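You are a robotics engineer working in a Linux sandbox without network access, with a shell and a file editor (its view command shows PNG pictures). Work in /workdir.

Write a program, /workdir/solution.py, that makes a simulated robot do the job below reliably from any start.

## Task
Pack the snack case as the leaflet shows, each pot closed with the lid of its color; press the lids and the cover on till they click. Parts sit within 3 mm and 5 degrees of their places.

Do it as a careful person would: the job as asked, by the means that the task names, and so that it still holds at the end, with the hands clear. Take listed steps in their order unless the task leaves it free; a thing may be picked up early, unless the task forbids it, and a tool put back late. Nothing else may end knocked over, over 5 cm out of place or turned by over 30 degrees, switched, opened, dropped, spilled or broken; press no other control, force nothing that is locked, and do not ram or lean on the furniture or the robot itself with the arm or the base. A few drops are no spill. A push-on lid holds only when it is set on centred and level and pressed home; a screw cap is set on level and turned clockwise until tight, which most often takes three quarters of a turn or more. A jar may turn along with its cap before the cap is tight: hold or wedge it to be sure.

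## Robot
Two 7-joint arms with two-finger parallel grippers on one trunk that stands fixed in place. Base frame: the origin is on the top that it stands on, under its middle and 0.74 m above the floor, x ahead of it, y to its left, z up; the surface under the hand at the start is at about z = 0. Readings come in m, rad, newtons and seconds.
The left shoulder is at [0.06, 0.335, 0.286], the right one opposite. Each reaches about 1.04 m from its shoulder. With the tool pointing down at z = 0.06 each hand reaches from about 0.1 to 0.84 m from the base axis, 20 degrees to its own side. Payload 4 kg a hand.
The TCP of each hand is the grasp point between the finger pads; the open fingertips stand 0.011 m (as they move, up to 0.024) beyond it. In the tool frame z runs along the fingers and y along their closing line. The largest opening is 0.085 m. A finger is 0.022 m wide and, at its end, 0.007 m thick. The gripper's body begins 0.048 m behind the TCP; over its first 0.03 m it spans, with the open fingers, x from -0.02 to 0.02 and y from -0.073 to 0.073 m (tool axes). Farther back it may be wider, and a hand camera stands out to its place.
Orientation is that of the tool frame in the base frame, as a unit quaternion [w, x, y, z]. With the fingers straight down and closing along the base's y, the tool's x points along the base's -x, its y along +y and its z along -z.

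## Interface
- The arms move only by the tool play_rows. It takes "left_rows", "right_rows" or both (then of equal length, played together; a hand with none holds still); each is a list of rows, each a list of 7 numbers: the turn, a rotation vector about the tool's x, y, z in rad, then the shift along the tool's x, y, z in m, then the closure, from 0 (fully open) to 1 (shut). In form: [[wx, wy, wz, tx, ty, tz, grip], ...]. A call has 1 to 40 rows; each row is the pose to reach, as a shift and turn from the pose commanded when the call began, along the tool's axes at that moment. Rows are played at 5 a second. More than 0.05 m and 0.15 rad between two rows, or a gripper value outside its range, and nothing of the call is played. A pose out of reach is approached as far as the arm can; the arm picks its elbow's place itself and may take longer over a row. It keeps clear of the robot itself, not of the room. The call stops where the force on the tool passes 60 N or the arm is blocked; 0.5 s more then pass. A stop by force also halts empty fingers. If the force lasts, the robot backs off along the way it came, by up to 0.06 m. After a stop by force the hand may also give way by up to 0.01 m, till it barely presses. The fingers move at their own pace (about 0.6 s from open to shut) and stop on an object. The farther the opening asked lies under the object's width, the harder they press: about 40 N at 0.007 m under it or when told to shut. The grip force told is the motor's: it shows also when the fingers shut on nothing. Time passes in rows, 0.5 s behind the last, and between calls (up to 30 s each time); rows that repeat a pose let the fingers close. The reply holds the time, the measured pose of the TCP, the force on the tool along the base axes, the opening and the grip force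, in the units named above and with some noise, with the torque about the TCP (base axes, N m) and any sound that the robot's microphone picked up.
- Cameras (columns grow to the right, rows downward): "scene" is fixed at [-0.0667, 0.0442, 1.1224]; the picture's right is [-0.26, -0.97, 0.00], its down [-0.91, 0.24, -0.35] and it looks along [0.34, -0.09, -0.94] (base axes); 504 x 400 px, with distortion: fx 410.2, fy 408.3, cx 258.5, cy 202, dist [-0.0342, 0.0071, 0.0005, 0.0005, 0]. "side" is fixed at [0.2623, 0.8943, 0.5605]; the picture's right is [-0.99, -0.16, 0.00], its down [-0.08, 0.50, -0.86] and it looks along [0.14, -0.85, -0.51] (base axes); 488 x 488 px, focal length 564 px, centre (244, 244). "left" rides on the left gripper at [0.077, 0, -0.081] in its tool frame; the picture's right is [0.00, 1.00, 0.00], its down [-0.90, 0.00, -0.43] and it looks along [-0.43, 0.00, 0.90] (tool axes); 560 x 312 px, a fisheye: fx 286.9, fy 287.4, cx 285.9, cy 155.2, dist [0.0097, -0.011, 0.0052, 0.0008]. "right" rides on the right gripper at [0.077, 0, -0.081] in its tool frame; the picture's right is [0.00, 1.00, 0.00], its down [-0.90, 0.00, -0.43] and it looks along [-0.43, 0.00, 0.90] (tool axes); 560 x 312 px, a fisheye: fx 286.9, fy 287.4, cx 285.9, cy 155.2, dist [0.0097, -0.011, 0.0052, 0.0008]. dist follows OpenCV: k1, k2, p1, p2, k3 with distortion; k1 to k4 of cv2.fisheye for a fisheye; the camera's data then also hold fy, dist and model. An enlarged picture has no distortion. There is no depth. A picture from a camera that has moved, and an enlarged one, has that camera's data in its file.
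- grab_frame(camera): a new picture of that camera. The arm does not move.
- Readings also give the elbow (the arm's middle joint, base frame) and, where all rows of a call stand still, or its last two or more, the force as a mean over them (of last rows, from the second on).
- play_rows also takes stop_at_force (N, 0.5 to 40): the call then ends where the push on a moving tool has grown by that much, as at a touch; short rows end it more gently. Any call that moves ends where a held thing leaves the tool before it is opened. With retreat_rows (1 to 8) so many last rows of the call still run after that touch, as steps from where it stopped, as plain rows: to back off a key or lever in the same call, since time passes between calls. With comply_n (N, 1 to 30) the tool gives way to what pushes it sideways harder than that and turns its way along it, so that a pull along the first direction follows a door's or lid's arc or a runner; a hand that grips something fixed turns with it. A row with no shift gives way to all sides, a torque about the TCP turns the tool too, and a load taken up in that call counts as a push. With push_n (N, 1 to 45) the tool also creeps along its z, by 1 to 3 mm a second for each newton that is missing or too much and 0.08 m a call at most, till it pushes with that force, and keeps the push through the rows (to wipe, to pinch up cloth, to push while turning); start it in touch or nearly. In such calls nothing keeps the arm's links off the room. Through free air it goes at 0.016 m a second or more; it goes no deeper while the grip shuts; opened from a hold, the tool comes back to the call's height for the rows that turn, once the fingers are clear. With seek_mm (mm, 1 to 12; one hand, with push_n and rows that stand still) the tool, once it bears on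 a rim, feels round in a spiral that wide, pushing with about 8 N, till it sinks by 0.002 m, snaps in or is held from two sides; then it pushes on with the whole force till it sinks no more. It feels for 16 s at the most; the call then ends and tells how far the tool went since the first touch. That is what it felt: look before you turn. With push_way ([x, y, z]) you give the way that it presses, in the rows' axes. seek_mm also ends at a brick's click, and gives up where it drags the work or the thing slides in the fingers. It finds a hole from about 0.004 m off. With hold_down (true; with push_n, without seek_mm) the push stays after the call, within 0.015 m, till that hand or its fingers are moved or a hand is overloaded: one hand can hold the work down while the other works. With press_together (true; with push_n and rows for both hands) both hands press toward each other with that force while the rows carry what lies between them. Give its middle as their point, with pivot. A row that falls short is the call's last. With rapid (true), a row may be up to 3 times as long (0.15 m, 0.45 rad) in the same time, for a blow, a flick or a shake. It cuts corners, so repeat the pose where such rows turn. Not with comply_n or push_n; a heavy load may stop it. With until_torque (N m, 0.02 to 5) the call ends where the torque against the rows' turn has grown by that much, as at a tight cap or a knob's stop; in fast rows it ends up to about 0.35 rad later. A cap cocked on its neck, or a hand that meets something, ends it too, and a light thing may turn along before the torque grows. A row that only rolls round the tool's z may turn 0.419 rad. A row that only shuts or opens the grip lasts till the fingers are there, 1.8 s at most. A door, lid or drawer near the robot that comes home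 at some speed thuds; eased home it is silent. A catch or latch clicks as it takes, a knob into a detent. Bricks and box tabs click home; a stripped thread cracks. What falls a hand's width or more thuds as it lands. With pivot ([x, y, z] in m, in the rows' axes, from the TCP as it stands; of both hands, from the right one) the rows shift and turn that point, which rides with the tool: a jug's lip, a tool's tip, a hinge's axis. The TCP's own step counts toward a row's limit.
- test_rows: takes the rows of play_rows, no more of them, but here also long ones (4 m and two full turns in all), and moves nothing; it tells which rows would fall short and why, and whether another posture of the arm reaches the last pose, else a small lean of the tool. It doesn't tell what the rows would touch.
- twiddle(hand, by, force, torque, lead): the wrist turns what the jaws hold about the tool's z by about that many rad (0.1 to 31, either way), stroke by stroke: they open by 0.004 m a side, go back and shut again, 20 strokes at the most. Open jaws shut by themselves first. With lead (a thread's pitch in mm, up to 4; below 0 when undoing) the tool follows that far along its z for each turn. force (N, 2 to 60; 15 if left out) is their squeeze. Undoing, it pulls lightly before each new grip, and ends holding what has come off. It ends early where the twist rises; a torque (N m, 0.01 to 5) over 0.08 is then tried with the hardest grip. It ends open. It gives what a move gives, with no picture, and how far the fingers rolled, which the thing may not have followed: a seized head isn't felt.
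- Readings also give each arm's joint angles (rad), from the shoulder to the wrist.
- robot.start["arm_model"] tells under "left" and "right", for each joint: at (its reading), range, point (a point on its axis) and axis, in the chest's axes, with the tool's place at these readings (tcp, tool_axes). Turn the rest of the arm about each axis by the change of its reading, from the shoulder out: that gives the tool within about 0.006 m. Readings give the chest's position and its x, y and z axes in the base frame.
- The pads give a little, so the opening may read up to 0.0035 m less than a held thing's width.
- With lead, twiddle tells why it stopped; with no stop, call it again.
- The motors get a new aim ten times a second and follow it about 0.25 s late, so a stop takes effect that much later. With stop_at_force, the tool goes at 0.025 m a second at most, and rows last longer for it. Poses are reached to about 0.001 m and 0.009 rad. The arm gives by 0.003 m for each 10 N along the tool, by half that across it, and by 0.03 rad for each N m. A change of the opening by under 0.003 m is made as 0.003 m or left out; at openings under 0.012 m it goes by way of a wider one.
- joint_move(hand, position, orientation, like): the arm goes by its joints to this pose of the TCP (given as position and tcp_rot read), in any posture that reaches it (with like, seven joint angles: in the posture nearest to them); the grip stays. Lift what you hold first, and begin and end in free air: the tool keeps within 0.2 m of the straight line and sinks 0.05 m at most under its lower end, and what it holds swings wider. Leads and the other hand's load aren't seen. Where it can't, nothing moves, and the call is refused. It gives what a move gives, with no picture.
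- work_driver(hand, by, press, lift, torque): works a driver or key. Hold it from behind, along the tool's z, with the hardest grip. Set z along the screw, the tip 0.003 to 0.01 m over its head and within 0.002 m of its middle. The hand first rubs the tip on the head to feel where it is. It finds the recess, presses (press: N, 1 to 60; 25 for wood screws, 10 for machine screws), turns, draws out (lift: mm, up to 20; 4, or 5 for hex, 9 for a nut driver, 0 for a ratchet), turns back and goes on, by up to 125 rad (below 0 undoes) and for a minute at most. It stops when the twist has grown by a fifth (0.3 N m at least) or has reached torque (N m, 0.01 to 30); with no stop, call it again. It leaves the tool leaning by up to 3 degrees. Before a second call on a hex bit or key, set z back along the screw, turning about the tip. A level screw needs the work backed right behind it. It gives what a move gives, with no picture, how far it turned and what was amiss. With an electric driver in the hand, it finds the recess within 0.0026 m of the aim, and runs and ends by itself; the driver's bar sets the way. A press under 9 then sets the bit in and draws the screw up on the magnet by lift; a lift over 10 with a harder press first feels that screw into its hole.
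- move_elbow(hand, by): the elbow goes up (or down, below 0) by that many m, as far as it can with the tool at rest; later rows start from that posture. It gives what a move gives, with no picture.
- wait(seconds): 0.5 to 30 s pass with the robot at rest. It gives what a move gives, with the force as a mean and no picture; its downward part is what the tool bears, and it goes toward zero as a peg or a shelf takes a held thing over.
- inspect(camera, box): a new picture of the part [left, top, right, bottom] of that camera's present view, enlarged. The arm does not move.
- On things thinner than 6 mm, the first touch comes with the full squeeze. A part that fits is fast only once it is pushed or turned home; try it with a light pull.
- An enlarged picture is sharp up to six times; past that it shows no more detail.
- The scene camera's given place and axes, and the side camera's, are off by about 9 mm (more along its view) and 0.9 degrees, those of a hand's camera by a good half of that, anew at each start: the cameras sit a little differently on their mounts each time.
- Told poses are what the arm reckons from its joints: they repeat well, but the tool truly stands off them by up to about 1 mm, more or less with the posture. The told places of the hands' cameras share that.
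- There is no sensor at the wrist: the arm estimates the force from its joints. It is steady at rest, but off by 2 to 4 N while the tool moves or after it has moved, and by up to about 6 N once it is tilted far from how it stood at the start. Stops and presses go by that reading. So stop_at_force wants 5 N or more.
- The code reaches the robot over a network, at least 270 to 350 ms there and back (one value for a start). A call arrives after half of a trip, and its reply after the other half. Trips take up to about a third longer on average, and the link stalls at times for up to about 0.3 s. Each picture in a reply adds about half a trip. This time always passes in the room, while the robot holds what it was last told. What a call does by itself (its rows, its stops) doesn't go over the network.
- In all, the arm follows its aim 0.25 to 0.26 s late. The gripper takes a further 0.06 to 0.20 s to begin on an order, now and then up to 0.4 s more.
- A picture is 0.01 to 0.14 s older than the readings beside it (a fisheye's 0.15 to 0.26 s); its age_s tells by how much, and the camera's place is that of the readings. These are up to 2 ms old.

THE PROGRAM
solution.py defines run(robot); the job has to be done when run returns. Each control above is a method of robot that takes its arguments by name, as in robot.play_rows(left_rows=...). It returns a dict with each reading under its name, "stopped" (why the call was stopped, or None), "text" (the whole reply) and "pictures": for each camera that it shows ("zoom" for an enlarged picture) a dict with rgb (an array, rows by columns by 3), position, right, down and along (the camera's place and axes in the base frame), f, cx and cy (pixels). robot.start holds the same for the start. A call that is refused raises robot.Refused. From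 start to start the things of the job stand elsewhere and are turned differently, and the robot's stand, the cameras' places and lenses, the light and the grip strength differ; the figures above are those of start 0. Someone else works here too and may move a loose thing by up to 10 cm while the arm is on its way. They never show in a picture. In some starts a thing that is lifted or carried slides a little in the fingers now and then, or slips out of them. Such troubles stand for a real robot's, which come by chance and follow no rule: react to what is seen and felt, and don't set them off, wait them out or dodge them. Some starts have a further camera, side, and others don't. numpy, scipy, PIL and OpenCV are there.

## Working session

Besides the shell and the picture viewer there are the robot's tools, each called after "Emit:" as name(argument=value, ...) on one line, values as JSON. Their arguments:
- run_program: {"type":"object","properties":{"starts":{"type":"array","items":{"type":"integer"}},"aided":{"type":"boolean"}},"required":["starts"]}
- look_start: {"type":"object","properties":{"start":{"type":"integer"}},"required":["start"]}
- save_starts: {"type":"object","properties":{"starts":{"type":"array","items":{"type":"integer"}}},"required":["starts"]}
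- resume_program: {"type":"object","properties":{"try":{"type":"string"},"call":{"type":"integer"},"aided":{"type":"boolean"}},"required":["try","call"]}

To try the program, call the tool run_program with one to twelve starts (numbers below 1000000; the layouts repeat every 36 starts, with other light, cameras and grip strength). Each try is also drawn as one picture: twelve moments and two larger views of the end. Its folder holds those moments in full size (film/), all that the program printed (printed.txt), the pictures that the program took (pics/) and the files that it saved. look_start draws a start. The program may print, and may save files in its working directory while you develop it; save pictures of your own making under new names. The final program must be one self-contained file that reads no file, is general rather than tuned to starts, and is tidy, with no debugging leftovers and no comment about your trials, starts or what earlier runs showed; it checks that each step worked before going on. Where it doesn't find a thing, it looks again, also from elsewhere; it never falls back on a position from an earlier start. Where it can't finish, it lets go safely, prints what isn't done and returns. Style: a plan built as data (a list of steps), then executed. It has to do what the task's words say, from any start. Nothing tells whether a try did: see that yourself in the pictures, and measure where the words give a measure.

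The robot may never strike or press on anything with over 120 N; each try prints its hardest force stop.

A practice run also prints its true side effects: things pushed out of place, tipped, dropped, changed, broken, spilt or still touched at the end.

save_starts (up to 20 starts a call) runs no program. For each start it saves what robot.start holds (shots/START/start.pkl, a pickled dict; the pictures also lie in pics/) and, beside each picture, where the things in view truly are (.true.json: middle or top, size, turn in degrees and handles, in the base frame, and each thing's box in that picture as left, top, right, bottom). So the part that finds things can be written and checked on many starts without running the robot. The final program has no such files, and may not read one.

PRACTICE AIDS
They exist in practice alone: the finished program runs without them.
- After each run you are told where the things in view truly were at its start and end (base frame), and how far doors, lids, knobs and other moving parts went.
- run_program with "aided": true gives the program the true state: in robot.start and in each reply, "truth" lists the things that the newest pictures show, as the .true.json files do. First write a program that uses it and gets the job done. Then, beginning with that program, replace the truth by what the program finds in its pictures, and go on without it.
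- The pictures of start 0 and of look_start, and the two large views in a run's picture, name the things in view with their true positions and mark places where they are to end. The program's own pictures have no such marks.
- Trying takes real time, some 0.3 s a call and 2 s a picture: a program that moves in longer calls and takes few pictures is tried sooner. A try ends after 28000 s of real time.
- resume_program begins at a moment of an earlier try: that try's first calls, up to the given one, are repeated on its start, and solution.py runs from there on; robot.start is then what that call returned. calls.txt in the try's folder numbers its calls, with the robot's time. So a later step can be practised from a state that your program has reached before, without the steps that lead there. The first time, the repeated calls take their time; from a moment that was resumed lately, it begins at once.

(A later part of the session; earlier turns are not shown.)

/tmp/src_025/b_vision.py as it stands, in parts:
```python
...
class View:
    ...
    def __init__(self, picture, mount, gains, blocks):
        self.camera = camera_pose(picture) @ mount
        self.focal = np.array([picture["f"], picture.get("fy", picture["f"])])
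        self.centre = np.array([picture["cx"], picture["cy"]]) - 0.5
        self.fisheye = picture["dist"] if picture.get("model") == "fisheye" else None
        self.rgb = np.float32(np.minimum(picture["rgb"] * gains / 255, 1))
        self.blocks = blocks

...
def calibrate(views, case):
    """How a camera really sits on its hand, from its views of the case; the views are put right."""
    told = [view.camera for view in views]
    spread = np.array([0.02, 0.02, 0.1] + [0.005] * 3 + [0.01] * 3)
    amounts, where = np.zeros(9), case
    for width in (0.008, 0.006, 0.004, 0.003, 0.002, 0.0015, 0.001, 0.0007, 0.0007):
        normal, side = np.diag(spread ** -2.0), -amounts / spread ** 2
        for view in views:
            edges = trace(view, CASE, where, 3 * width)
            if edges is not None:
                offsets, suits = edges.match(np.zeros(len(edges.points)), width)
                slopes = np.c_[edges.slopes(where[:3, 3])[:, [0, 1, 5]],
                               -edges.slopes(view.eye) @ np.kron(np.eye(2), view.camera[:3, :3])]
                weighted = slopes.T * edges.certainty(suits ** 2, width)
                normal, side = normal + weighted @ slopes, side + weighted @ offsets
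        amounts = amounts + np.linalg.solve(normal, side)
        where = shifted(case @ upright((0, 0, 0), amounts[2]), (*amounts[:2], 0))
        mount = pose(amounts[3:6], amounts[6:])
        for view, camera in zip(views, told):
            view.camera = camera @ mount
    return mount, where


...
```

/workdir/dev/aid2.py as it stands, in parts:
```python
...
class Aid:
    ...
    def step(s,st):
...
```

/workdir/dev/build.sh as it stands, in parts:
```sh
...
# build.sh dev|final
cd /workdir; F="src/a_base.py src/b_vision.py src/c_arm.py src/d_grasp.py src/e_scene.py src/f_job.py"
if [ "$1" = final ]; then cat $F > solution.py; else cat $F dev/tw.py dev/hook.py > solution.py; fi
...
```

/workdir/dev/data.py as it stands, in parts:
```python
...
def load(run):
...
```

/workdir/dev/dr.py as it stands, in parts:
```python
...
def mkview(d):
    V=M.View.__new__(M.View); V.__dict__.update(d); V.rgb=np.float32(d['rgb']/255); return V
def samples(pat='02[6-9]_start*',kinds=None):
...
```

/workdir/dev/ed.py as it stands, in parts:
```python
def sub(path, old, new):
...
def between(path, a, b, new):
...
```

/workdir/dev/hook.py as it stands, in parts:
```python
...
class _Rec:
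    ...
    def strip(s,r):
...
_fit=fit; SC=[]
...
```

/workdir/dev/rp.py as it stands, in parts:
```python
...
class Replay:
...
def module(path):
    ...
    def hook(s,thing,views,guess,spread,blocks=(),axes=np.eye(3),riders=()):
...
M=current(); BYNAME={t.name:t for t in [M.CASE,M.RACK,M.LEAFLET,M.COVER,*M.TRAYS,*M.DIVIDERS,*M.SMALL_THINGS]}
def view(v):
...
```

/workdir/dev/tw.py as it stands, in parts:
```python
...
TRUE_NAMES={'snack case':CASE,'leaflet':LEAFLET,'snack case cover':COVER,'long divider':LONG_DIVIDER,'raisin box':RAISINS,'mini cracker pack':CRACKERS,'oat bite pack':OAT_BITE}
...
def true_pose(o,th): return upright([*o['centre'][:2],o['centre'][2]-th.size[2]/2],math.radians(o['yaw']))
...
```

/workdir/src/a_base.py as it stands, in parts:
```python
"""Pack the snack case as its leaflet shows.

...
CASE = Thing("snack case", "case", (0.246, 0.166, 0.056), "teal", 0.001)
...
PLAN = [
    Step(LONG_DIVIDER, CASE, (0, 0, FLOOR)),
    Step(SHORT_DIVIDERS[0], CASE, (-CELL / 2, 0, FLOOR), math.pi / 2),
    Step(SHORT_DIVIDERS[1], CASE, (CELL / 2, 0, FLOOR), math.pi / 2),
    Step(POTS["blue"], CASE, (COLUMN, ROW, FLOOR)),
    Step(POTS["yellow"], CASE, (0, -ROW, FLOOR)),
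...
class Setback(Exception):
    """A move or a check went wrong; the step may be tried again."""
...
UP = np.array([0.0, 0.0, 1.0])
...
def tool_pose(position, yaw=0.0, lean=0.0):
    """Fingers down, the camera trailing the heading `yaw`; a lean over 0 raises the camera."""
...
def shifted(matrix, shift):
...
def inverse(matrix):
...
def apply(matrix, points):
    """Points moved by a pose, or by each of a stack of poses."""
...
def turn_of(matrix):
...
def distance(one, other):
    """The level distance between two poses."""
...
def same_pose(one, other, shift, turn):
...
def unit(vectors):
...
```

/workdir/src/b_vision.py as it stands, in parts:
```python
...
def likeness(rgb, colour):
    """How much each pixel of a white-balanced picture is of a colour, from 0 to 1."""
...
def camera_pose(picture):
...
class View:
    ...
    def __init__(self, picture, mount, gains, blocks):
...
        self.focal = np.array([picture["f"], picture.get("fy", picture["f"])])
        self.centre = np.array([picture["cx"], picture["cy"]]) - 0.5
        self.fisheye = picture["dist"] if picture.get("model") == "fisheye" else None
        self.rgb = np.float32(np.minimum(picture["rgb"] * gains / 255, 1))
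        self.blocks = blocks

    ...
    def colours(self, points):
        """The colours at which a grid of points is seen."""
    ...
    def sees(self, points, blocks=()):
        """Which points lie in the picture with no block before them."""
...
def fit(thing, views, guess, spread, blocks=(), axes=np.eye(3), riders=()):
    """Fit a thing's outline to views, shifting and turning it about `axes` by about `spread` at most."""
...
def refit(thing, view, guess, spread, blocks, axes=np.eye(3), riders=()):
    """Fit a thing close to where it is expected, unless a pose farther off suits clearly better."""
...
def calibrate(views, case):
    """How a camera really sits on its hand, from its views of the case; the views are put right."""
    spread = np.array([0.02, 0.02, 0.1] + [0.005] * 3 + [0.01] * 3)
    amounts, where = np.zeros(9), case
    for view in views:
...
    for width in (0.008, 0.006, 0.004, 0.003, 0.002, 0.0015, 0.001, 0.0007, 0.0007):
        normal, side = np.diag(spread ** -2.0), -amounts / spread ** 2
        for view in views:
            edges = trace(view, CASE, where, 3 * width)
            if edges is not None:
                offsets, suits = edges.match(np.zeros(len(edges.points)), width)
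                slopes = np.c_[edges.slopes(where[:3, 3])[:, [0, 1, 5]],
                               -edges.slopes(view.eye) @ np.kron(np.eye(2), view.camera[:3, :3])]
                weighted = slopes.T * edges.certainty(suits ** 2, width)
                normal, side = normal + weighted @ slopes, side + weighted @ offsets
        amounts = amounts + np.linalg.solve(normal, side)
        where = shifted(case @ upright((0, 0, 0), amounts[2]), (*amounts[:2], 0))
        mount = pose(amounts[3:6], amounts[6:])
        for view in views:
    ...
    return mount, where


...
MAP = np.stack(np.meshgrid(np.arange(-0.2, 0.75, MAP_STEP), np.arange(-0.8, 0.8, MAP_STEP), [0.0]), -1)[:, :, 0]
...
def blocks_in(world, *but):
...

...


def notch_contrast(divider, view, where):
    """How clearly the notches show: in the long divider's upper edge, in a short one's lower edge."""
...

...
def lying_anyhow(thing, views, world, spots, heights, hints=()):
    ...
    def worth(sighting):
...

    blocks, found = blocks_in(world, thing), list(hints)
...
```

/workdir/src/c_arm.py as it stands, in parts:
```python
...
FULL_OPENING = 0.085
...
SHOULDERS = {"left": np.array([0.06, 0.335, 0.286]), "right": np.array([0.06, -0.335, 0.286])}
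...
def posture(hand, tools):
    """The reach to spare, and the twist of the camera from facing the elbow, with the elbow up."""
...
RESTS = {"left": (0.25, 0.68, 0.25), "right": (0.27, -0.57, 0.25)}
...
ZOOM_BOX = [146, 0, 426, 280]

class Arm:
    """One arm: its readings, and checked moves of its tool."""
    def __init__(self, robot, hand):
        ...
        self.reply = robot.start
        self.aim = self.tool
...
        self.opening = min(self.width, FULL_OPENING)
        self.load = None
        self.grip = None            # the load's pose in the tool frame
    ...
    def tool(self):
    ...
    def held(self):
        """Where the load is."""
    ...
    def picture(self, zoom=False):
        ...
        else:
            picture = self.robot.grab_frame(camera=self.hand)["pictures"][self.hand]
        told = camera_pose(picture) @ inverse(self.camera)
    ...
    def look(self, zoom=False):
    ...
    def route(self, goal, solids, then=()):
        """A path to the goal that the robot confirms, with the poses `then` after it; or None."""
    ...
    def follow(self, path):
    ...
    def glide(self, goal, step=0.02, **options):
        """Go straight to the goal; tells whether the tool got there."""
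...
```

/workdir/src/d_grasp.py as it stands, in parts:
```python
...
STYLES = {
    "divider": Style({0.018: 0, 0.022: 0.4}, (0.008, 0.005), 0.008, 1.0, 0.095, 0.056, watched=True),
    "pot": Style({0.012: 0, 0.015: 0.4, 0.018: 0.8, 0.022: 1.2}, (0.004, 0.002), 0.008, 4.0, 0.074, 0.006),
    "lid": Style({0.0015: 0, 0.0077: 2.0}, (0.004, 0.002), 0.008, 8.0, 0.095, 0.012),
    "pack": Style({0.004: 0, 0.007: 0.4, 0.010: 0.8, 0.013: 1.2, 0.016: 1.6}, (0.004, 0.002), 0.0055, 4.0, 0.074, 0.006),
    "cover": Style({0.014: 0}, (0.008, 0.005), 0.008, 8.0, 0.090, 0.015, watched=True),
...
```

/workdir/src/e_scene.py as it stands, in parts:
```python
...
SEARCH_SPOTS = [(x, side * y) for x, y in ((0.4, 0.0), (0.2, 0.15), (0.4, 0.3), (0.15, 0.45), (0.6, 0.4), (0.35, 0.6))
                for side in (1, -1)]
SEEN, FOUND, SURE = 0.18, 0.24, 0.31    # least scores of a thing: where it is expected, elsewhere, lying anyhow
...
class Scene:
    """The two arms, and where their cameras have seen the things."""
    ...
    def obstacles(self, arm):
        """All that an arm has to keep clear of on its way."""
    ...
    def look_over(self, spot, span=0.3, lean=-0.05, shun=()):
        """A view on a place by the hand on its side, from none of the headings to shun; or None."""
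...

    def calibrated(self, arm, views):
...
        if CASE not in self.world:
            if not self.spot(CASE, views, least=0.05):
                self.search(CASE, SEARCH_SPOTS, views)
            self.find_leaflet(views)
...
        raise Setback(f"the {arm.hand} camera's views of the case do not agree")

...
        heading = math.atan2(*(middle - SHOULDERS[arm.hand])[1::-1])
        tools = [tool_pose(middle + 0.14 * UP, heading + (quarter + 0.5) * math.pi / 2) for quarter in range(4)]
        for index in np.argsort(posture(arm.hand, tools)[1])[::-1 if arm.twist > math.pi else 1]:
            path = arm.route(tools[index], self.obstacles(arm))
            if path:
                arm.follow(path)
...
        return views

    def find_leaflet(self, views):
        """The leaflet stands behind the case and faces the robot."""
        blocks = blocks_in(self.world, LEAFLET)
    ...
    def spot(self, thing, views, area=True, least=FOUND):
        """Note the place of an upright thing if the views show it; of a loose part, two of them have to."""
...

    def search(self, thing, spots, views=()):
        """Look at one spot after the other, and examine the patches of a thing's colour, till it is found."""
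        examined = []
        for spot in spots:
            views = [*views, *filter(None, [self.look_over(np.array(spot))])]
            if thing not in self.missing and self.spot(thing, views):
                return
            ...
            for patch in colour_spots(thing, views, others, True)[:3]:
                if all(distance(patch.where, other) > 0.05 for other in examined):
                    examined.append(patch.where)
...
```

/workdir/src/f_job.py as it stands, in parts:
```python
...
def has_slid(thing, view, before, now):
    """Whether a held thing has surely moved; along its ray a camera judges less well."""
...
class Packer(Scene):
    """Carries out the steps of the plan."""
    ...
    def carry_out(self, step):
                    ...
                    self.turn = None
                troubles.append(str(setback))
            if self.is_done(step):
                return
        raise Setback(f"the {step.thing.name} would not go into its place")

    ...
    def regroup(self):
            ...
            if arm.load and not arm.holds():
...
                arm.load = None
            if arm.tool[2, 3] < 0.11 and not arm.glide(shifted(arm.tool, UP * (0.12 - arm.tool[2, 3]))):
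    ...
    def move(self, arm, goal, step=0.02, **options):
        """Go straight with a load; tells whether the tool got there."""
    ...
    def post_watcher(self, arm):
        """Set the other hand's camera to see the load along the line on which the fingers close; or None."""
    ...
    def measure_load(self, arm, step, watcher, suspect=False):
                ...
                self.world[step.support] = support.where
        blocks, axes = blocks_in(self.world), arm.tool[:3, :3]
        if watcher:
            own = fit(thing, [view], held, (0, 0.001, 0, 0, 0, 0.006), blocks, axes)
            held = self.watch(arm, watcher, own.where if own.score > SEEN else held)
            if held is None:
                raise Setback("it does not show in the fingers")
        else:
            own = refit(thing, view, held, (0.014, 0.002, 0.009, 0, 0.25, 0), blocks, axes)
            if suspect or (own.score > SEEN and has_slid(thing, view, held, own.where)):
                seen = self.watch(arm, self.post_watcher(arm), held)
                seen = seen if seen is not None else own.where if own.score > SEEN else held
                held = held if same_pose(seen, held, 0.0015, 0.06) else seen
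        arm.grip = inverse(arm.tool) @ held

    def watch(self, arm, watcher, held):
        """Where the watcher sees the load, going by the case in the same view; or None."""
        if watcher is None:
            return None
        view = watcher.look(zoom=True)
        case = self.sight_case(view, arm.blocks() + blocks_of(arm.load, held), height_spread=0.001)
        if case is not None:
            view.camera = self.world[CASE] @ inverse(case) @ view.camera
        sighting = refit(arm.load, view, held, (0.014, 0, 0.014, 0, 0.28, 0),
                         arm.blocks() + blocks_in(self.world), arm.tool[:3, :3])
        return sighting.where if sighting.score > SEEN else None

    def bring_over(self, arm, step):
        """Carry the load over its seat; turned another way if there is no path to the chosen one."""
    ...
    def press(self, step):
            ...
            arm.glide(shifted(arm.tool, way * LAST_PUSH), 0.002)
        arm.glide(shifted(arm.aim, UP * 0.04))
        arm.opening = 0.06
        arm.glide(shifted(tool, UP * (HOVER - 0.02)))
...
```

View /workdir/dev/view/m.png

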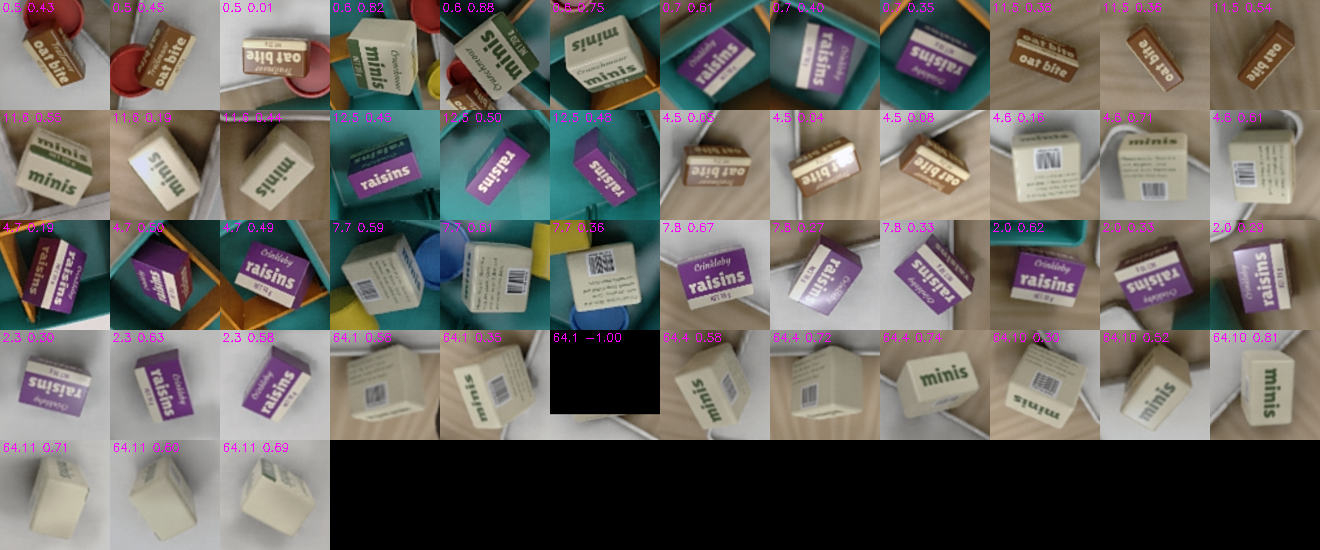

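```bash
cd /workdir/dev; python3 - <<'E'
from ed import *
sub('src/b_vision.py','''def notch_contrast(''','''def colour_share(thing, views, where):
    """How much of a thing's picture, away from its outline, has its colour."""
    core = np.stack(np.meshgrid(*[np.linspace(-0.3, 0.3, 5)] * 3), -1).reshape(5, 25, 3) + UP / 2
    points = apply(where, core * thing.size)
    shares = np.concatenate([likeness(view.colours(points), thing.colour)[view.sees(points)] for view in views])
    return shares.sum() / max(len(shares), 1)


def notch_contrast(''')
sub('src/b_vision.py','''        return sighting.score * min(1, sighting.points / 160)
''','''        colour = 0.85 + colour_share(thing, views, sighting.where) if thing.kind == "pack" else 1
        return sighting.score * colour * min(1, sighting.points / 160)
''')
sub('src/b_vision.py','''        self.camera = camera_pose(picture) @ mount
''','''        self.told = camera_pose(picture)
        self.camera = self.told @ mount
''')
sub('src/b_vision.py','''    told = [view.camera for view in views]
    spread''','''    spread''')
sub('src/b_vision.py','''    for width in (0.008, 0.006, 0.004, 0.003, 0.002, 0.0015, 0.001, 0.0007, 0.0007):
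''','''    for view in views:
        view.camera = view.told
    for width in (0.008, 0.006, 0.004, 0.003, 0.002, 0.0015, 0.001, 0.0007, 0.0007):
''')
sub('src/b_vision.py','''        for view, camera in zip(views, told):
            view.camera = camera @ mount
''','''        for view in views:
            view.camera = view.told @ mount
''')
between('src/e_scene.py','''    def calibrated(self''','''    def find_leaflet''','''    def calibrated(self, arm, views):
        """The views and more from around the case, with the camera's true seat worked out from them."""
        if CASE not in self.world:
            if not self.spot(CASE, views, least=0.05):
                self.search(CASE, SEARCH_SPOTS, views)
            self.find_leaflet(views)
        around = []
        for spread in (0.08, 0.15, 0.3):
            around = self.circle_case(arm)
            self.spot(CASE, around, np.linalg.norm(MAP - self.world[CASE][:3, 3], axis=-1) < spread, least=0.02)
            arm.mount, self.world[CASE] = calibrate(views + around, self.world[CASE])
            if fit(CASE, views + around, self.world[CASE], (0.001, 0.001, 0, 0, 0, 0)).score > 2 * FOUND:
                return views + around
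        raise Setback(f"the {arm.hand} camera's views of the case do not agree")

    def circle_case(self, arm):
        """Views of the case from over its middle, a quarter turn apart."""
        middle, views = self.world[CASE][:3, 3], []
        heading = math.atan2(*(middle - SHOULDERS[arm.hand])[1::-1])
        tools = [tool_pose(middle + 0.14 * UP, heading + (quarter + 0.5) * math.pi / 2) for quarter in range(4)]
        for index in np.argsort(posture(arm.hand, tools)[1])[::-1 if arm.twist > math.pi else 1]:
            path = arm.route(tools[index], self.obstacles(arm))
            if path:
                arm.follow(path)
                views.append(arm.look())
        return views

''')
sub('src/e_scene.py','''        around = []
        for spread''','''        for spread''')
# where a load was lost
sub('src/c_arm.py','''        self.aim = self.tool
        self.opening = min''','''        self.aim = self.tool
        self.trail = [self.tool]    # the rows played lately
        self.opening = min''')
sub('src/c_arm.py','''            self.aim = self.tool
            self.clicks +=''','''            self.aim = self.tool
            reached = np.argmin([np.linalg.norm(row - self.tool) for row in part])
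            self.trail = [*self.trail, *part[:reached + 1]][-LOSS_DELAY:]
            self.clicks +=''')
sub('src/c_arm.py','''ZOOM_BOX = ''','''LOSS_DELAY = 5       # rows go by before the fingers tell that they have lost their load
ZOOM_BOX = ''')
sub('src/f_job.py','''                self.missing[arm.load] = arm.held
''','''                self.missing[arm.load] = arm.trail[0] @ arm.grip
''')
E
./build.sh dev; cat > e.py <<'E'
from rp import *
import re
for d in sorted(glob.glob('/workdir/runs/02[5-9]_*')):
    if not os.path.exists(d+'/rec.pkl'): continue
    L=pickle.load(open(d+'/rec.pkl','rb'))
    for i,(n,k,r) in enumerate(L):
        if n=='play_rows' and isinstance(r,dict) and 'left the tool' in r['text']:
            h='left' if 'left_rows' in k else 'right'; rows=np.array(k[h+'_rows']); row=int(re.search(r'in row (\d+)',r['text']).group(1))
            prev=[x[2] for x in L[:i] if isinstance(x[2],dict) and h+'_position' in x[2]][-1]; p0=np.array(prev[h+'_position']); p1=np.array(r[h+'_position'])
            print(os.path.basename(d),i,'row',row,'/',len(rows),np.round(1000*p0),np.round(1000*p1),'thud' in r['text'],[l.split('True')[1][:22] for l in open(d+'/out.txt') if 'examine' in l and 'True' in l and int(l.split(']')[0].split('[')[1])>i][:1])
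E
OMP_NUM_THREADS=1 python3 e.py
```

```text
2197 solution.py
025_start1 58 row 5 / 5 [ 297. -407.   53.] [ 296. -407.  133.] False []
025_start1 222 row 10 / 13 [360. 224. 109.] [396.  28. 109.] False []
025_start9 235 row 8 / 19 [172. 294. 120.] [258. 146. 120.] True []
027_start1 85 row 5 / 5 [ 258. -369.   53.] [ 259. -369.  127.] False [' [ 0.257 -0.403  0.009']
027_start1 118 row 5 / 5 [ 258. -369.   53.] [ 258. -369.  121.] False [' [ 0.257 -0.404  0.009']
027_start3 246 row 11 / 11 [314. -40. 124.] [314. -39.  76.] False [' [ 0.317 -0.039  0.039']
027_start8 116 row 5 / 5 [ 174. -252.   53.] [ 174. -251.  139.] False [' [ 0.169 -0.299  0.009']
027_start8 281 row 25 / 26 [283.  -2. 120.] [361. 239.  88.] False []
028_start1 186 row 8 / 15 [360. 139. 107.] [354.  16. 107.] False [' [0.359 0.055 0.   ] e']
028_start9 419 row 5 / 5 [ 416. -282.   44.] [ 416. -282.  130.] False [' [ 0.416 -0.283  0.005']
029_start56 137 row 5 / 5 [ 216. -306.   52.] [ 216. -306.  137.] False [' [ 0.216 -0.321  0.009']
029_start56 260 row 7 / 27 [339. 364. 120.] [407. 286. 119.] False [' [0.396 0.314 0.005] e']
029_start64 412 row 8 / 22 [204. 349. 110.] [303. 215. 110.] False [' [0.248 0.297 0.033] e']
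029_start64 596 row 9 / 24 [237. 306. 116.] [353. 144. 163.] True []
```

```bash
cd /workdir/dev; sed -i 's/^LOSS_DELAY = 5 /LOSS_DELAY = 3 /' ../src/c_arm.py; for r in ../runs/02[789]_*; do awk -v r=$(basename $r) '/==/{t=$4" "$5; small=($0~/pot|lid|pack|box/)} /aim_camera/{a=$0; n=NR} /measure_load/{ if(small && n==NR-1){ $2=""; print substr(r,1,3) substr(r,10), t, $0}}' $r/out.txt; done | sed 's/ca[0-9]*\/[0-9]*//g; s/  */ /g' | cut -c1-120 | head -60
```

```text
02711 blue lid [219] 0.5 11.8 e(-1.1,0.5,0.3,0.0) tilt 0/1 li32/28 li32/28
02711 oat bite [310] 0.8 70.0 e(-0.6,0.2,1.9,-0.7) tilt 0/0 pa46/48 pa27/42
02711 raisin box [360] 0.7 67.7 e(0.3,-0.9,-0.3,-0.6) tilt 0/0 pa54/70 pa54/70
02717 oat bite [322] 0.8 68.1 e(0.4,-0.4,1.1,0.3) tilt 0/0 pa48/47 pa48/47
02717 yellow pot [403] 0.4 60.0 e(1.0,-0.4,0.5,0.0) tilt 0/1 li21/41 li21/41
02717 red pot [431] 0.8 60.0 e(1.3,-0.6,0.5,0.0) tilt 0/0 li28/45 li27/45
0272 red lid [300] 0.8 13.4 e(-0.9,2.1,-1.1,0.0) tilt 1/5 li25/35 li28/33
0272 oat bite [333] 2.0 70.8 e(0.3,1.0,1.7,0.1) tilt 0/0 pa50/46 pa50/46
0273 red lid [326] 3.0 60.0 e(-0.3,0.1,0.5,0.0) tilt 0/0 li38/43 li38/43
0273 red lid [334] 0.3 12.2 e(-0.1,0.3,0.7,0.0) tilt 0/0 li34/34 li35/34
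0273 oat bite [365] 0.3 67.3 e(-0.3,0.9,2.3,-0.1) tilt 0/1 pa52/47 pa51/46
0273 red pot [443] 1.0 59.3 e(-0.0,0.4,-0.2,0.0) tilt 0/0 li26/40 li21/39
02732 blue pot [143] 0.7 67.5 e(-0.7,1.1,0.5,0.0) tilt 0/0 po35/43 po36/43
02734 red lid [287] 0.5 58.1 e(0.4,-0.6,0.6,0.0) tilt 0/0 li37/40 li36/39
02734 oat bite [320] 0.2 68.6 !!e(0.4,-1.0,2.4,0.3) tilt 0/1 pa35/46 pa36/46
02734 blue pot [402] 0.4 59.1 e(0.4,-0.9,-1.4,0.0) tilt 0/0 li27/38 li26/40
0279 yellow pot [176] 0.5 72.2 e(0.9,-0.4,2.2,0.0) tilt 0/3 po90/8 po97/8
0281 red lid [318] 1.1 59.6 e(1.5,0.0,-0.9,0.0) tilt 0/0 li25/34 li26/36
0281 oat bite [353] 1.5 67.4 e(-0.9,0.4,0.4,0.1) tilt 0/0 pa40/61 pa40/61
02810 oat bite [296] 1.0 68.3 e(0.0,0.6,0.2,-0.0) tilt 0/0 pa42/52 pa43/52
02810 cracker pack [322] 2.2 65.9 e(-0.0,1.6,-1.3,-0.3) tilt 0/0 pa37/78 pa33/77
02810 cracker pack [333] 2.7 6.5 e(1.5,0.1,-0.5,-0.2) tilt 0/1 pa40/41 pa39/41
02812 oat bite [315] 0.5 67.2 e(-0.3,-1.1,0.2,-0.6) tilt 0/0 pa34/52 pa33/52
02812 blue pot [393] 1.5 59.2 e(0.1,-0.6,-0.3,0.0) tilt 0/0 li25/42 li25/42
02813 red lid [271] 0.5 59.8 e(-0.1,0.7,-0.7,0.0) tilt 0/1 li38/35 li39/35
02813 oat bite [306] 1.2 67.5 e(0.3,-0.2,0.4,0.5) tilt 0/0 pa38/52 pa38/52
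02813 red pot [426] 1.3 59.3 e(0.3,0.7,-0.2,0.0) tilt 0/0 li29/46 li32/46
02814 red lid [284] 1.2 59.0 e(1.1,0.3,0.5,0.0) tilt 0/0 li40/46 li41/45
02814 oat bite [342] 1.8 67.7 e(0.1,-0.1,-0.3,0.1) tilt 0/0 pa26/52 pa26/52
02814 blue pot [422] 1.0 59.9 e(0.3,-0.2,-0.6,0.0) tilt 0/0 li28/59 li29/59
02825 red lid [270] 0.5 59.5 e(-1.1,-0.1,0.0,0.0) tilt 1/1 li42/35 li42/35
02825 oat bite [304] 1.7 66.5 e(-0.3,-0.0,-0.7,0.5) tilt 0/0 pa23/46 pa24/46
02832 blue pot [148] 0.4 67.9 e(0.8,1.3,-0.1,0.0) tilt 0/0 po34/35 po35/35
02832 oat bite [310] 2.4 70.1 e(0.7,1.4,1.5,-0.0) tilt 1/1 pa39/35 pa40/35
02832 blue pot [391] 1.2 59.3 e(1.3,1.0,-1.2,0.0) tilt 0/0 li26/41 li27/41
0284 blue lid [207] 0.3 11.9 e(-0.4,-1.0,-1.6,0.0) tilt 0/0 li33/32 li34/31
0284 oat bite [295] 0.7 69.6 e(-0.1,0.6,1.3,0.2) tilt 1/0 pa43/58 pa43/57
0284 cracker pack [323] 1.1 65.9 !!e(0.4,-2.4,3.1,-0.1) tilt 2/1 pa41/48 pa40/47
0285 oat bite [305] 3.4 71.5 e(0.2,0.5,-1.7,0.2) tilt 13/0 pa33/43 pa37/43
0287 oat bite [319] 0.4 66.7 e(-0.2,0.2,0.6,0.3) tilt 0/0 pa43/52 pa42/52
0287 blue pot [398] 0.6 60.1 e(-0.2,-0.3,0.6,0.0) tilt 0/0 li34/43 li35/44
0287 red pot [426] 0.9 59.7 e(-0.3,-0.4,0.2,0.0) tilt 0/0 li29/44 li31/46
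0288 red lid [310] 0.8 59.0 e(0.3,-0.1,0.5,0.0) tilt 0/0 li33/38 li34/37
0288 oat bite [344] 2.2 68.1 e(-0.6,-0.9,0.0,-0.2) tilt 0/1 pa31/44 pa32/62
0288 cracker pack [374] 1.0 69.6 !!e(-0.1,1.7,2.1,-0.1) tilt 1/0 pa45/39 pa45/38
0289 blue lid [234] 0.5 12.0 e(1.1,0.9,0.5,0.0) tilt 0/0 li34/31 li33/31
0289 oat bite [325] 0.6 66.9 e(0.4,0.2,-0.1,0.4) tilt 0/0 pa48/51 pa47/51
02951 oat bite [312] 1.7 67.8 e(-0.6,1.1,0.8,-1.6) tilt 0/1 pa43/51 pa43/51
02951 oat bite [340] 0.3 67.6 e(-0.6,-0.1,0.6,-0.9) tilt 0/0 pa42/51 pa42/51
02952 oat bite [307] 0.6 67.4 e(-0.4,0.4,1.4,-0.0) tilt 0/0 pa36/61 pa36/61
02955 oat bite [348] 1.2 68.0 e(0.2,-0.2,-0.0,-0.1) tilt 0/0 pa34/28 pa23/50
02955 blue pot [429] 1.5 60.0 e(0.7,0.7,-0.5,0.0) tilt 0/0 li27/40 li27/40
02956 blue pot [191] 1.1 66.9 e(0.2,-1.2,0.9,0.0) tilt 0/0 po42/25 po46/25
02956 red pot [241] 2.1 68.9 e(0.8,-2.0,-1.1,0.0) tilt 1/2 po32/62 po33/61
02956 oat bite [373] 1.1 67.2 e(-0.7,0.3,0.1,-0.5) tilt 0/0 pa32/51 pa32/51
02956 blue pot [476] 1.3 59.3 e(-0.5,0.2,-0.2,0.0) tilt 0/0 li34/44 li29/42
02957 blue pot [154] 0.6 67.4 e(-0.1,0.4,0.4,0.0) tilt 0/0 po40/66 po41/67
02957 oat bite [304] 1.0 68.3 e(0.2,0.8,0.3,0.1) tilt 0/0 pa41/53 pa41/53
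02957 red pot [382] 0.3 59.8 e(0.1,0.4,1.3,0.0) tilt 0/0 li30/43 li32/44
02958 oat bite [300] 1.8 67.5 e(-0.8,0.5,0.5,-0.2) tilt 0/0 pa47/53 pa47/53
```

```bash
cd /workdir/dev; for r in 028_start12 028_start7 029_start56 029_start57; do echo "#### $r"; awk '/== (blue|red) (pot|lid)/{t=$4" "$5} /== (yellow|oat|crack|rais|cover)/{t=""} /== review/{t="rev"} t&&/check|look_closely|has_settled/||t=="rev"&&/measure/{print t,$0}' ../runs/$r/out.txt | sed 's/ tilt 0\/0//; s/[a-z][a-z][0-9]*\/[0-9]*//g; s/  */ /g' | cut -c1-90; done
```

```text
#### 028_start12
blue pot [177] has_settled ok 0.5 0.2 e(-0.5,0.8,-0.2,0.0) 
blue pot [180] check stray 0.6 0.0 e(-0.2,-0.4,-0.0,0.0) 
red pot [219] has_settled ok 0.1 0.2 e(-0.6,-0.9,0.2,0.0) 
red pot [222] check stray 0.7 0.0 e(-0.1,-0.6,-0.0,0.0) 
blue lid [239] has_settled ok 0.9 2.0 e(-0.2,-1.6,0.5,0.0) 
blue lid [242] check stray 0.9 2.0 e(-0.2,-1.2,0.5,0.0) 
blue lid [250] check e(-0.8,-1.1,-0.5,0.0) 
red lid [291] has_settled ok 1.7 2.0 !!e(0.7,-0.3,-2.5,0.0) tilt 0/1 
red lid [294] check stray 0.8 2.0 e(-0.6,-1.1,0.5,0.0) 
red lid [302] check e(0.2,-0.4,-0.5,0.0) 
blue pot [402] has_settled ok 0.6 0.1 e(-1.5,-0.3,-0.4,0.0) 
blue pot [405] check stray 1.1 0.0 e(-0.9,-0.4,-0.5,0.0) 
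red pot [425] has_settled ok 0.6 0.2 e(-0.2,-0.3,-0.3,0.0) 
red pot [428] check stray 0.8 0.0 e(0.4,-0.1,-0.5,0.0) 
#### 028_start7
blue pot [170] has_settled ok 0.3 0.0 e(-0.3,0.6,-0.0,0.0) 
blue pot [173] check stray 0.2 0.0 e(-0.4,0.3,-0.0,0.0) 
red pot [217] has_settled ok 0.4 0.1 e(-0.0,0.5,0.1,0.0) 
red pot [220] check stray 0.2 0.0 e(0.2,0.2,-0.0,0.0) 
blue lid [234] has_settled ok 0.6 2.0 e(0.3,-0.6,0.5,0.0) 
blue lid [237] check stray 0.8 2.0 e(0.4,-0.5,0.5,0.0) 
blue lid [245] check e(0.3,-0.5,-0.5,0.0) 
red lid [292] has_settled ok 0.6 2.0 e(-0.6,-0.1,0.5,0.0) 
red lid [295] check stray 0.6 2.0 e(-0.6,0.2,0.5,0.0) 
red lid [303] check e(-0.3,0.0,-0.5,0.0) 
blue pot [407] has_settled ok 0.8 0.1 e(-1.6,1.0,-0.4,0.0) 
blue pot [410] check stray 0.5 0.0 e(-0.3,-0.2,-0.5,0.0) 
red pot [435] has_settled ok 0.3 0.0 e(0.3,0.0,-0.5,0.0) 
red pot [438] check stray 0.7 0.0 e(-0.6,-0.3,-0.5,0.0) 
#### 029_start56
blue pot [200] has_settled ok 0.1 0.1 e(0.3,-1.0,-0.1,0.0) 
blue pot [203] check stray 0.3 0.0 e(-0.6,0.2,-0.0,0.0) 
red pot [245] has_settled ok 0.0 0.0 e(0.5,-1.3,-1.0,0.0) tilt 0/2 
red pot [248] check stray 0.3 0.0 e(0.5,0.1,-0.0,0.0) 
blue lid [286] has_settled ok 1.1 2.0 !!e(0.6,1.2,-2.5,0.0) 
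blue lid [289] check stray 0.3 2.0 e(-0.7,-0.5,0.5,0.0) 
blue lid [297] check e(-0.2,-0.3,-0.5,0.0) 
red lid [346] has_settled ok 0.4 2.0 e(-0.1,0.8,0.5,0.0) 
red lid [349] check stray 0.6 2.0 e(0.8,-0.2,0.5,0.0) 
red lid [357] check e(1.1,0.2,-0.5,0.0) 
blue pot [485] has_settled ok 0.1 0.1 e(0.1,0.1,-0.4,0.0) 
blue pot [488] check stray 0.5 0.0 e(-0.3,0.1,-0.5,0.0) 
#### 029_start57
blue pot [160] has_settled ok 0.5 0.2 e(-0.0,0.3,0.2,0.0) 
blue pot [163] check stray 0.6 0.0 e(0.8,0.5,0.0,0.0) 
red pot [199] has_settled ok 0.2 0.2 e(0.2,0.5,0.2,0.0) 
red pot [202] check stray 0.3 0.0 e(0.3,0.7,-0.0,0.0) 
blue lid [223] has_settled ok 0.4 2.0 e(-0.4,0.2,0.5,0.0) 
blue lid [226] check stray 0.5 2.0 e(-0.5,0.2,0.5,0.0) 
blue lid [233] check e(-0.1,0.2,-0.5,0.0) 
red lid [277] has_settled ok 1.0 2.0 e(0.8,1.7,0.5,0.0) 
red lid [280] check stray 0.6 2.0 e(1.1,1.4,0.5,0.0) 
red lid [288] check e(0.5,1.4,-0.5,0.0) 
red pot [389] has_settled ok 0.5 0.0 e(-1.1,-0.8,-0.5,0.0) 
red pot [392] check stray 0.5 0.0 e(0.1,1.1,-0.5,0.0) 
```

```bash
cd /workdir/dev; cat > hist.py <<'E'
"""hist.py RUN...: true offsets of the pots in the case frame, wherever they change"""
from rp import *
for run in sys.argv[1:]:
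    d='/workdir/runs/'+run; L=pickle.load(open(d+'/rec.pkl','rb')); marks=[(int(l[1:l.index(']')]),l.split('== ')[1].strip()) for l in open(d+'/out.txt') if '== ' in l]
    for st in M.PLAN[3:6]:
        out=[]; last=None
        for i,(n,k,r) in enumerate(L):
            if n not in('grab_frame','inspect') or not isinstance(r,dict): continue
            T=r.get('truth') or []; c=[o for o in T if o['name']=='snack case']; p=[o for o in T if M.TRUE_NAMES.get(o['name']) is st.thing]
            if c and p:
                e=1000*((M.inverse(M.true_pose(c[0],M.CASE))@M.true_pose(p[0],st.thing))[:3,3]-st.seat)
                if abs(e[2])<1.5 and np.hypot(*e[:2])<12 and (last is None or np.abs(e-last).max()>0.5): last=e; out.append(f"[{i} {[m for n,m in marks if n<i][-1][:8]}] {e[0]:.1f},{e[1]:.1f}")
        print(run,st.thing.colour,' '.join(out))
E
OMP_NUM_THREADS=1 python3 hist.py 028_start12 028_start7 029_start56 029_start57 029_start60 029_start64 | cut -c1-220
```

```text
028_start12 blue [174 blue pot] 0.5,0.9 [180 blue pot] -0.4,0.8 [239 blue lid] -1.5,1.8 [250 blue lid] -4.4,-0.4 [399 blue pot] -0.4,0.8 [405 blue pot] -0.4,-0.2
028_start12 yellow [196 yellow p] 0.1,0.4 [202 yellow p] -0.9,0.3 [277 yellow l] -1.8,-0.8
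028_start12 red [216 red pot] -0.8,0.4 [222 red pot] -0.8,-0.6 [302 red lid] -1.6,-3.6 [422 red pot] -0.8,0.4 [428 red pot] -0.8,-0.6
028_start7 blue [168 blue pot] 0.3,0.2 [234 blue lid] -0.7,0.2 [245 blue lid] 0.3,-2.8 [404 blue pot] 0.3,1.2 [410 blue pot] -0.7,0.2
028_start7 yellow [189 yellow p] 0.3,-0.6 [195 yellow p] -0.7,0.4 [262 yellow l] -0.7,1.4 [272 yellow l] -0.7,0.4 [480 cover] -0.7,1.4
028_start7 red [214 red pot] 0.1,0.0 [245 blue lid] -0.9,0.0 [292 red lid] 0.1,0.0 [303 red lid] 2.1,-2.0 [432 red pot] 0.1,0.0 [438 red pot] -0.9,1.0
029_start56 blue [197 blue pot] -0.9,-0.1 [203 blue pot] 0.1,0.8 [297 blue lid] -3.0,-2.1 [482 blue pot] 0.1,-0.2
029_start56 yellow [222 yellow p] 0.6,-0.6 [228 yellow p] -0.5,-1.6 [317 yellow l] 0.5,-1.6 [329 yellow l] 2.5,-2.7 [507 yellow p] 0.6,-0.6
029_start56 red [244 red pot] -1.3,-0.5 [248 red pot] -0.3,-0.6 [346 red lid] 0.7,-0.6 [357 red lid] 1.7,-2.6
029_start57 blue [157 blue pot] 0.6,-0.4 [163 blue pot] 0.6,-1.4 [233 blue lid] -0.4,-1.4
029_start57 yellow [179 yellow p] -0.0,-0.6 [185 yellow p] 1.0,0.4 [253 yellow l] 1.0,-0.6
029_start57 red [198 red pot] 0.4,-0.4 [277 red lid] 0.4,-1.4 [288 red lid] 2.4,-3.4 [386 red pot] -0.6,0.6 [392 red pot] 1.4,-0.4 [438 cover] 0.4,-0.4
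029_start60 blue [179 blue pot] -0.7,-0.8 [185 blue pot] 1.3,0.2 [280 blue lid] 2.3,-2.8 [397 cracker ] 1.6,-1.4 [438 blue pot] -0.4,-1.4 [444 blue pot] -0.4,-0.4
029_start60 yellow [204 yellow p] -0.7,-0.6 [210 yellow p] 0.3,-0.6 [300 yellow l] -0.7,-0.6 [311 yellow l] 0.2,-2.6 [397 cracker ] 1.0,-2.6
029_start60 red [229 red pot] -0.9,-1.0 [235 red pot] -0.9,1.0 [336 red lid] 0.1,0.0 [397 cracker ] -0.6,-2.4
029_start64 blue [189 blue pot] 0.3,-0.8 [194 blue pot] -0.7,-0.8 [275 blue lid] -3.7,-2.7
029_start64 yellow [213 yellow p] -0.7,-1.6 [217 yellow p] 0.3,-0.6 [295 yellow l] -0.7,-1.6 [306 yellow l] 0.2,-2.6
029_start64 red [236 red pot] 0.1,-1.0 [242 red pot] -0.9,-1.0 [339 red lid] 0.1,-1.0 [342 red lid] -2.9,2.1 [362 red lid] -3.9,1.1 [373 red lid] -5.9,-0.9
```

```bash
cd /workdir/dev; cat > press.py <<'E'
from rp import *
rows=[]
for d in sorted(sum((glob.glob('/workdir/runs/'+a) for a in sys.argv[1:]),[])):
    L=pickle.load(open(d+'/rec.pkl','rb')); i=0
    while i<len(L):
        n,k,r=L[i]
        if 'push_n' not in k: i+=1; continue
        j=i
        while 'push_n' in L[j+1][1]: j+=1
        h='left' if 'left_rows' in k else 'right'; P=lambda q:np.array(L[q][2][h+'_position']); p=P(i-1)
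        if p[2]>0.09: i=j+1; continue
        def pot(rng):
            for q in rng:
                if L[q][0]=='grab_frame':
                    c=[o for o in L[q][2].get('truth',[]) if o['name'].endswith('pot lid') and np.linalg.norm(np.array(o['centre'][:2])-p[:2])<0.02]
                    if c: return np.array(c[0]['centre'])
        a,b=pot(range(i,0,-1)),pot(range(j,len(L)))
        u=M.unit((M.SHOULDERS[h]-p)*(1,1,0)); v=np.cross(M.UP,u)*(1 if h=='left' else -1); f=lambda x:1000*np.array([x@u,x@v,x[2]])
        if a is not None and b is not None:
            rows.append((L[j][1]['push_n'],np.linalg.norm((M.SHOULDERS[h]-p)[:2]),f(b-a)[:2],f(P(j)-p),f(P(j+1)-p)[:2],np.array(L[j][2][h+'_wrist_force'])@np.c_[u,v]))
        i=j+1
for F in (15,25,35,45):
  for lo,hi in ((0,.38),(.38,.5),(.5,1)):
    R=[r for r in rows if r[0]==F and lo<r[1]<=hi]
    if R: print(F,lo,len(R),'pot',np.mean([r[2] for r in R],0),np.std([r[2] for r in R],0),'tcp',np.mean([r[3] for r in R],0),np.std([r[3] for r in R],0),'after',np.mean([r[4] for r in R],0),'F',np.mean([r[5] for r in R],0))
E
python3 press.py '028_*' '029_*'; python3 calls.py 028_start12 242 250 | cut -c1-130
```

```text
15 0 4 pot [0.2 0.5] [0.3 0.6] tcp [-0.2  0.  -2.1] [0.5 0.2 0.3] after [1.1 0.2] F [ 1.6 -0.8]
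15 0.38 14 pot [ 1.  -0.1] [0.9 0.5] tcp [-0.3 -0.1 -2. ] [0.4 0.3 0.4] after [ 1.3 -0.1] F [ 1.  -0.4]
15 0.5 4 pot [1.6 0.2] [0.7 0.4] tcp [-0.3  0.3 -2.3] [0.1 0.3 0.4] after [ 1.5 -0.1] F [ 2.2 -0.1]
25 0 8 pot [1.6 0.2] [1.2 0.5] tcp [-0.4  0.  -2.3] [0.5 0.3 0.2] after [ 1.6 -0.1] F [ 1.7 -1.3]
25 0.38 19 pot [2.1 0.3] [0.8 0.5] tcp [-0.6 -0.1 -2.2] [0.3 0.3 0.4] after [ 2.2 -0.2] F [ 2.9 -0.3]
25 0.5 13 pot [ 3.3 -0. ] [0.6 0.4] tcp [-0.7  0.2 -2.5] [0.3 0.3 0.4] after [2.4 0.1] F [ 3.4 -0.7]
35 0 1 pot [ 2.8 -0.6] [0. 0.] tcp [-1.1 -0.1 -2.2] [0. 0. 0.] after [ 2.2 -0. ] F [2.1 1.2]
35 0.38 5 pot [2.9 0. ] [1.  0.8] tcp [-0.7  0.1 -2.4] [0.7 0.2 0.5] after [ 2.7 -0.5] F [ 3.6 -0.8]
35 0.5 1 pot [ 3.6 -0.2] [0. 0.] tcp [-0.5 -0.1 -1.8] [0. 0. 0.] after [ 3.3 -0.5] F [ 5.5 -0.2]
242 grab_frame
243 test every row is in reach
244 l 6 [ 0.411 -0.167  0.089] yaw -2.40 lean 0.00 w 0.0 F [0.0, -0.9, 1.1] 
245 l 5 [ 0.41  -0.168  0.072] yaw -2.40 lean -0.01 w 0.0 F [0.3, -0.8, -0.5] 
246 l 5 [ 0.411 -0.168  0.071] yaw -2.40 lean -0.01 w 0.0 F [-1.5, -0.4, 15.6] 
247 l 5 [ 0.411 -0.168  0.07 ] yaw -2.40 lean -0.01 w 0.0 F [-3.5, 1.7, 26.0] 
248 l 3 [ 0.41  -0.165  0.091] yaw -2.40 lean -0.01 w 0.0 F [-0.3, 0.5, -2.6] 
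249 l 2 [ 0.41  -0.168  0.125] yaw -2.40 lean 0.00 w 0.0604 F [-0.6, -1.7, -0.7] 
250 grab_frame
```

```bash
cd /workdir/dev; python3 - <<'E'
from ed import *
sub('src/f_job.py','''        arm.glide(shifted(arm.aim, UP * 0.04))
''','''        arm.glide(shifted(arm.aim, -way * 0.04), 0.01)      # the same way back, so as not to drag the thing
''')
between('src/f_job.py','''        blocks, axes = blocks_in(self.world), arm.tool[:3, :3]
        if watcher:''','''    def watch(self''','''        blocks, axes = blocks_in(self.world), arm.tool[:3, :3]
        if watcher:
            own = fit(thing, [view], held, (0, 0.001, 0, 0, 0, 0.006), blocks, axes)
            seen = self.watch(arm, watcher, own.where if own.score > SEEN else held)
            if seen is None:
                raise Setback("it does not show in the fingers")
            arm.grip = inverse(arm.tool) @ seen
            return
        own = refit(thing, view, held, (0.014, 0.002, 0.009, 0, 0.25, 0), blocks, axes)
        own = own.where if own.score > SEEN else held
        if suspect or has_slid(thing, view, held, own):
            self.check_grip(arm, inverse(arm.tool) @ own)

    def check_grip(self, arm, likely):
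        """Show the load to the other hand's camera; if that cannot see it, go by the likely grip."""
        rise = STYLES[arm.load.kind].carry - arm.held[2, 3]
        if rise > 0.01:
            self.move(arm, shifted(arm.tool, UP * rise))
        seen = self.watch(arm, self.post_watcher(arm), arm.held)
        grip = likely if seen is None else inverse(arm.tool) @ seen
        if not same_pose(grip, arm.grip, 0.0015, 0.06):
            arm.grip = grip

''')
sub('src/f_job.py','''        return sighting.where if sighting.score > SEEN else None

    def bring_over''','''        return sighting.where if sighting.score > SEEN and sighting.points > 15 else None

    def bring_over''')
sub('src/f_job.py','''                troubles.append(str(setback))
''','''                troubles.append(str(setback))
                if self.missing and troubles[-3:] == [str(setback)] * 3:
                    break
''')
between('src/e_scene.py','''    def search(self''','''            if thing not in self.missing and''','''    def search(self, thing, spots, views=()):
        """Look at one spot after the other, and examine ever fainter patches of a thing's colour, till it is found."""
        examined = []
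        for spot, least in zip(spots, np.linspace(0.25, 0, len(spots))):
            views = [*views, *filter(None, [self.look_over(np.array(spot))])]
''')
sub('src/e_scene.py','''                if all(distance(patch.where, other) > 0.05 for other in examined):''','''                if patch.score > least and all(distance(patch.where, other) > 0.05 for other in examined):''')
E
cat > drop.py <<'E'


# ======== test: the fingers let go on the way ========
import random
DROP=dict(rng=None,armed=None,done=set())
_play=Arm.play
def _dropping_play(self,tools,**k):
    if DROP['armed'] is self and len(tools)>6:
        DROP['armed']=None; row=DROP['rng'].randint(2,min(len(tools),36)-2); rows=self.rows(tools[:row+2]); key=f'{self.hand}_rows'
        for r in rows[key][row-1:]: r[6]=float(1-(self.span+0.006)/FULL_OPENING)
        self.reply=self.robot.play_rows(**rows); self.aim=self.tool; _play(self,[self.tool]*2); self.trail=list(tools[max(row-2,0):row+1])
        print(f'!! DROP {self.load.name} row {row}/{len(tools)}',np.round(self.tool[:3,3],3)); return False
    return _play(self,tools,**k)
Arm.play=_dropping_play
_bring=Packer.bring_over
def _dropping_bring(self,arm,step):
    if DROP['rng'] is None: DROP['rng']=random.Random(int(1e4*sum(REC.start['left_position'])))
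    if step.thing not in DROP['done']:
        DROP['done'].add(step.thing)
        if DROP['rng'].random()<{'pot':0.25,'lid':0.5,'pack':0.7,'divider':0.3,'cover':0.4}[step.thing.kind]: DROP['armed']=arm
    try: return _bring(self,arm,step)
    finally: DROP['armed']=None
Packer.bring_over=_dropping_bring
E
cat > build.sh <<'E'
#!/bin/bash
# build.sh dev|drop|final
cd /workdir; F="src/a_base.py src/b_vision.py src/c_arm.py src/d_grasp.py src/e_scene.py src/f_job.py"
case "$1" in final) cat $F;; drop) cat $F dev/tw.py dev/hook.py dev/drop.py;; *) cat $F dev/tw.py dev/hook.py;; esac > solution.py
python3 -m py_compile solution.py && wc -l solution.py
E
sed -i 's/^    V=M.View.__new__(M.View); V.__dict__.update(d);/    V=M.View.__new__(M.View); V.__dict__.update(d);/' dr.py
./build.sh dev; cat > e.py <<'E'
from rp import *
for run in sys.argv[1:]:
    R=Replay(run,200); m=module('/workdir/solution.py'); out=io.StringIO(); cal=m.calibrate
    def spy(v,c):
        r=cal(v,c); print(run,'from',np.round(1000*c[:2,3]),'to',np.round(1000*r[1][:2,3],1),np.round(1000*r[0][:3,3],1),np.round(1000*m.turn_of(r[0]),1),round(m._fit(m.CASE,v,r[1],(.001,.001,0,0,0,0)).score,2),file=sys.stderr); return r
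    m.calibrate=spy
    def stop(*a): raise Stop
    m.Scene.find=stop
    try:
        with contextlib.redirect_stdout(out): m.run(R)
    except Stop: pass
    if 'ERROR' in out.getvalue(): print(out.getvalue()[-600:])
E
OMP_NUM_THREADS=1 python3 e.py 029_start54 029_start55 029_start64 028_start4 028_start8 028_start9
```

```text
2208 solution.py029_start54 from [ 383. -184.] to [ 381.8 -182. ] [ 0.1 -1.  -2.1] [  2.4 -12.6   2.2] 0.79
029_start55 from [ 294. -155.] to [ 295.4 -152.6] [ 2.4 -2.   0.4] [-5.8  9.2  3.4] 0.81
029_start55 from [ 296. -154.] to [ 295.8 -154. ] [-2.4 -2.3  1.6] [4.7 0.9 4.1] 0.72
029_start64 from [ 302. -139.] to [ 302.6 -139.5] [-3.7 -1.9  5.4] [ -2.2 -10.5   5.7] 0.73
029_start64 from [ 304. -139.] to [ 302.9 -139.2] [ 1.5 -4.8  4. ] [ 6.3  7.7 -2.9] 0.74
028_start4 from [ 375. -148.] to [ 377.4 -140.9] [-1.5 -4.7  7.5] [ 0.4 -3.3  1.3] 0.72
028_start4 from [ 378. -141.] to [ 376.9 -140.5] [-1.5 -3.4 -5.7] [ 8.8 -0.2  1.6] 0.76
028_start8 from [325.  -7.] to [324.8  -6.7] [2.  0.8 1.9] [ 5.4 -8.   6.4] 0.75
028_start8 from [320. -13.] to [324.9  -6.4] [ -0.6   2.6 -10.9] [ 0.4  4.  -5.9] 0.72
028_start9 from [342.  11.] to [342.6  10.4] [-0.9 -2.1  1.8] [-1.9 -5.9  7.4] 0.75
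028_start9 from [342.  12.] to [341.6  11. ] [-0.5  0.5 -1.2] [-11.1   2.1  12.7] 0.74
```

```bash
cd /workdir/dev; ./build.sh drop
```

```text
2231 solution.py
```

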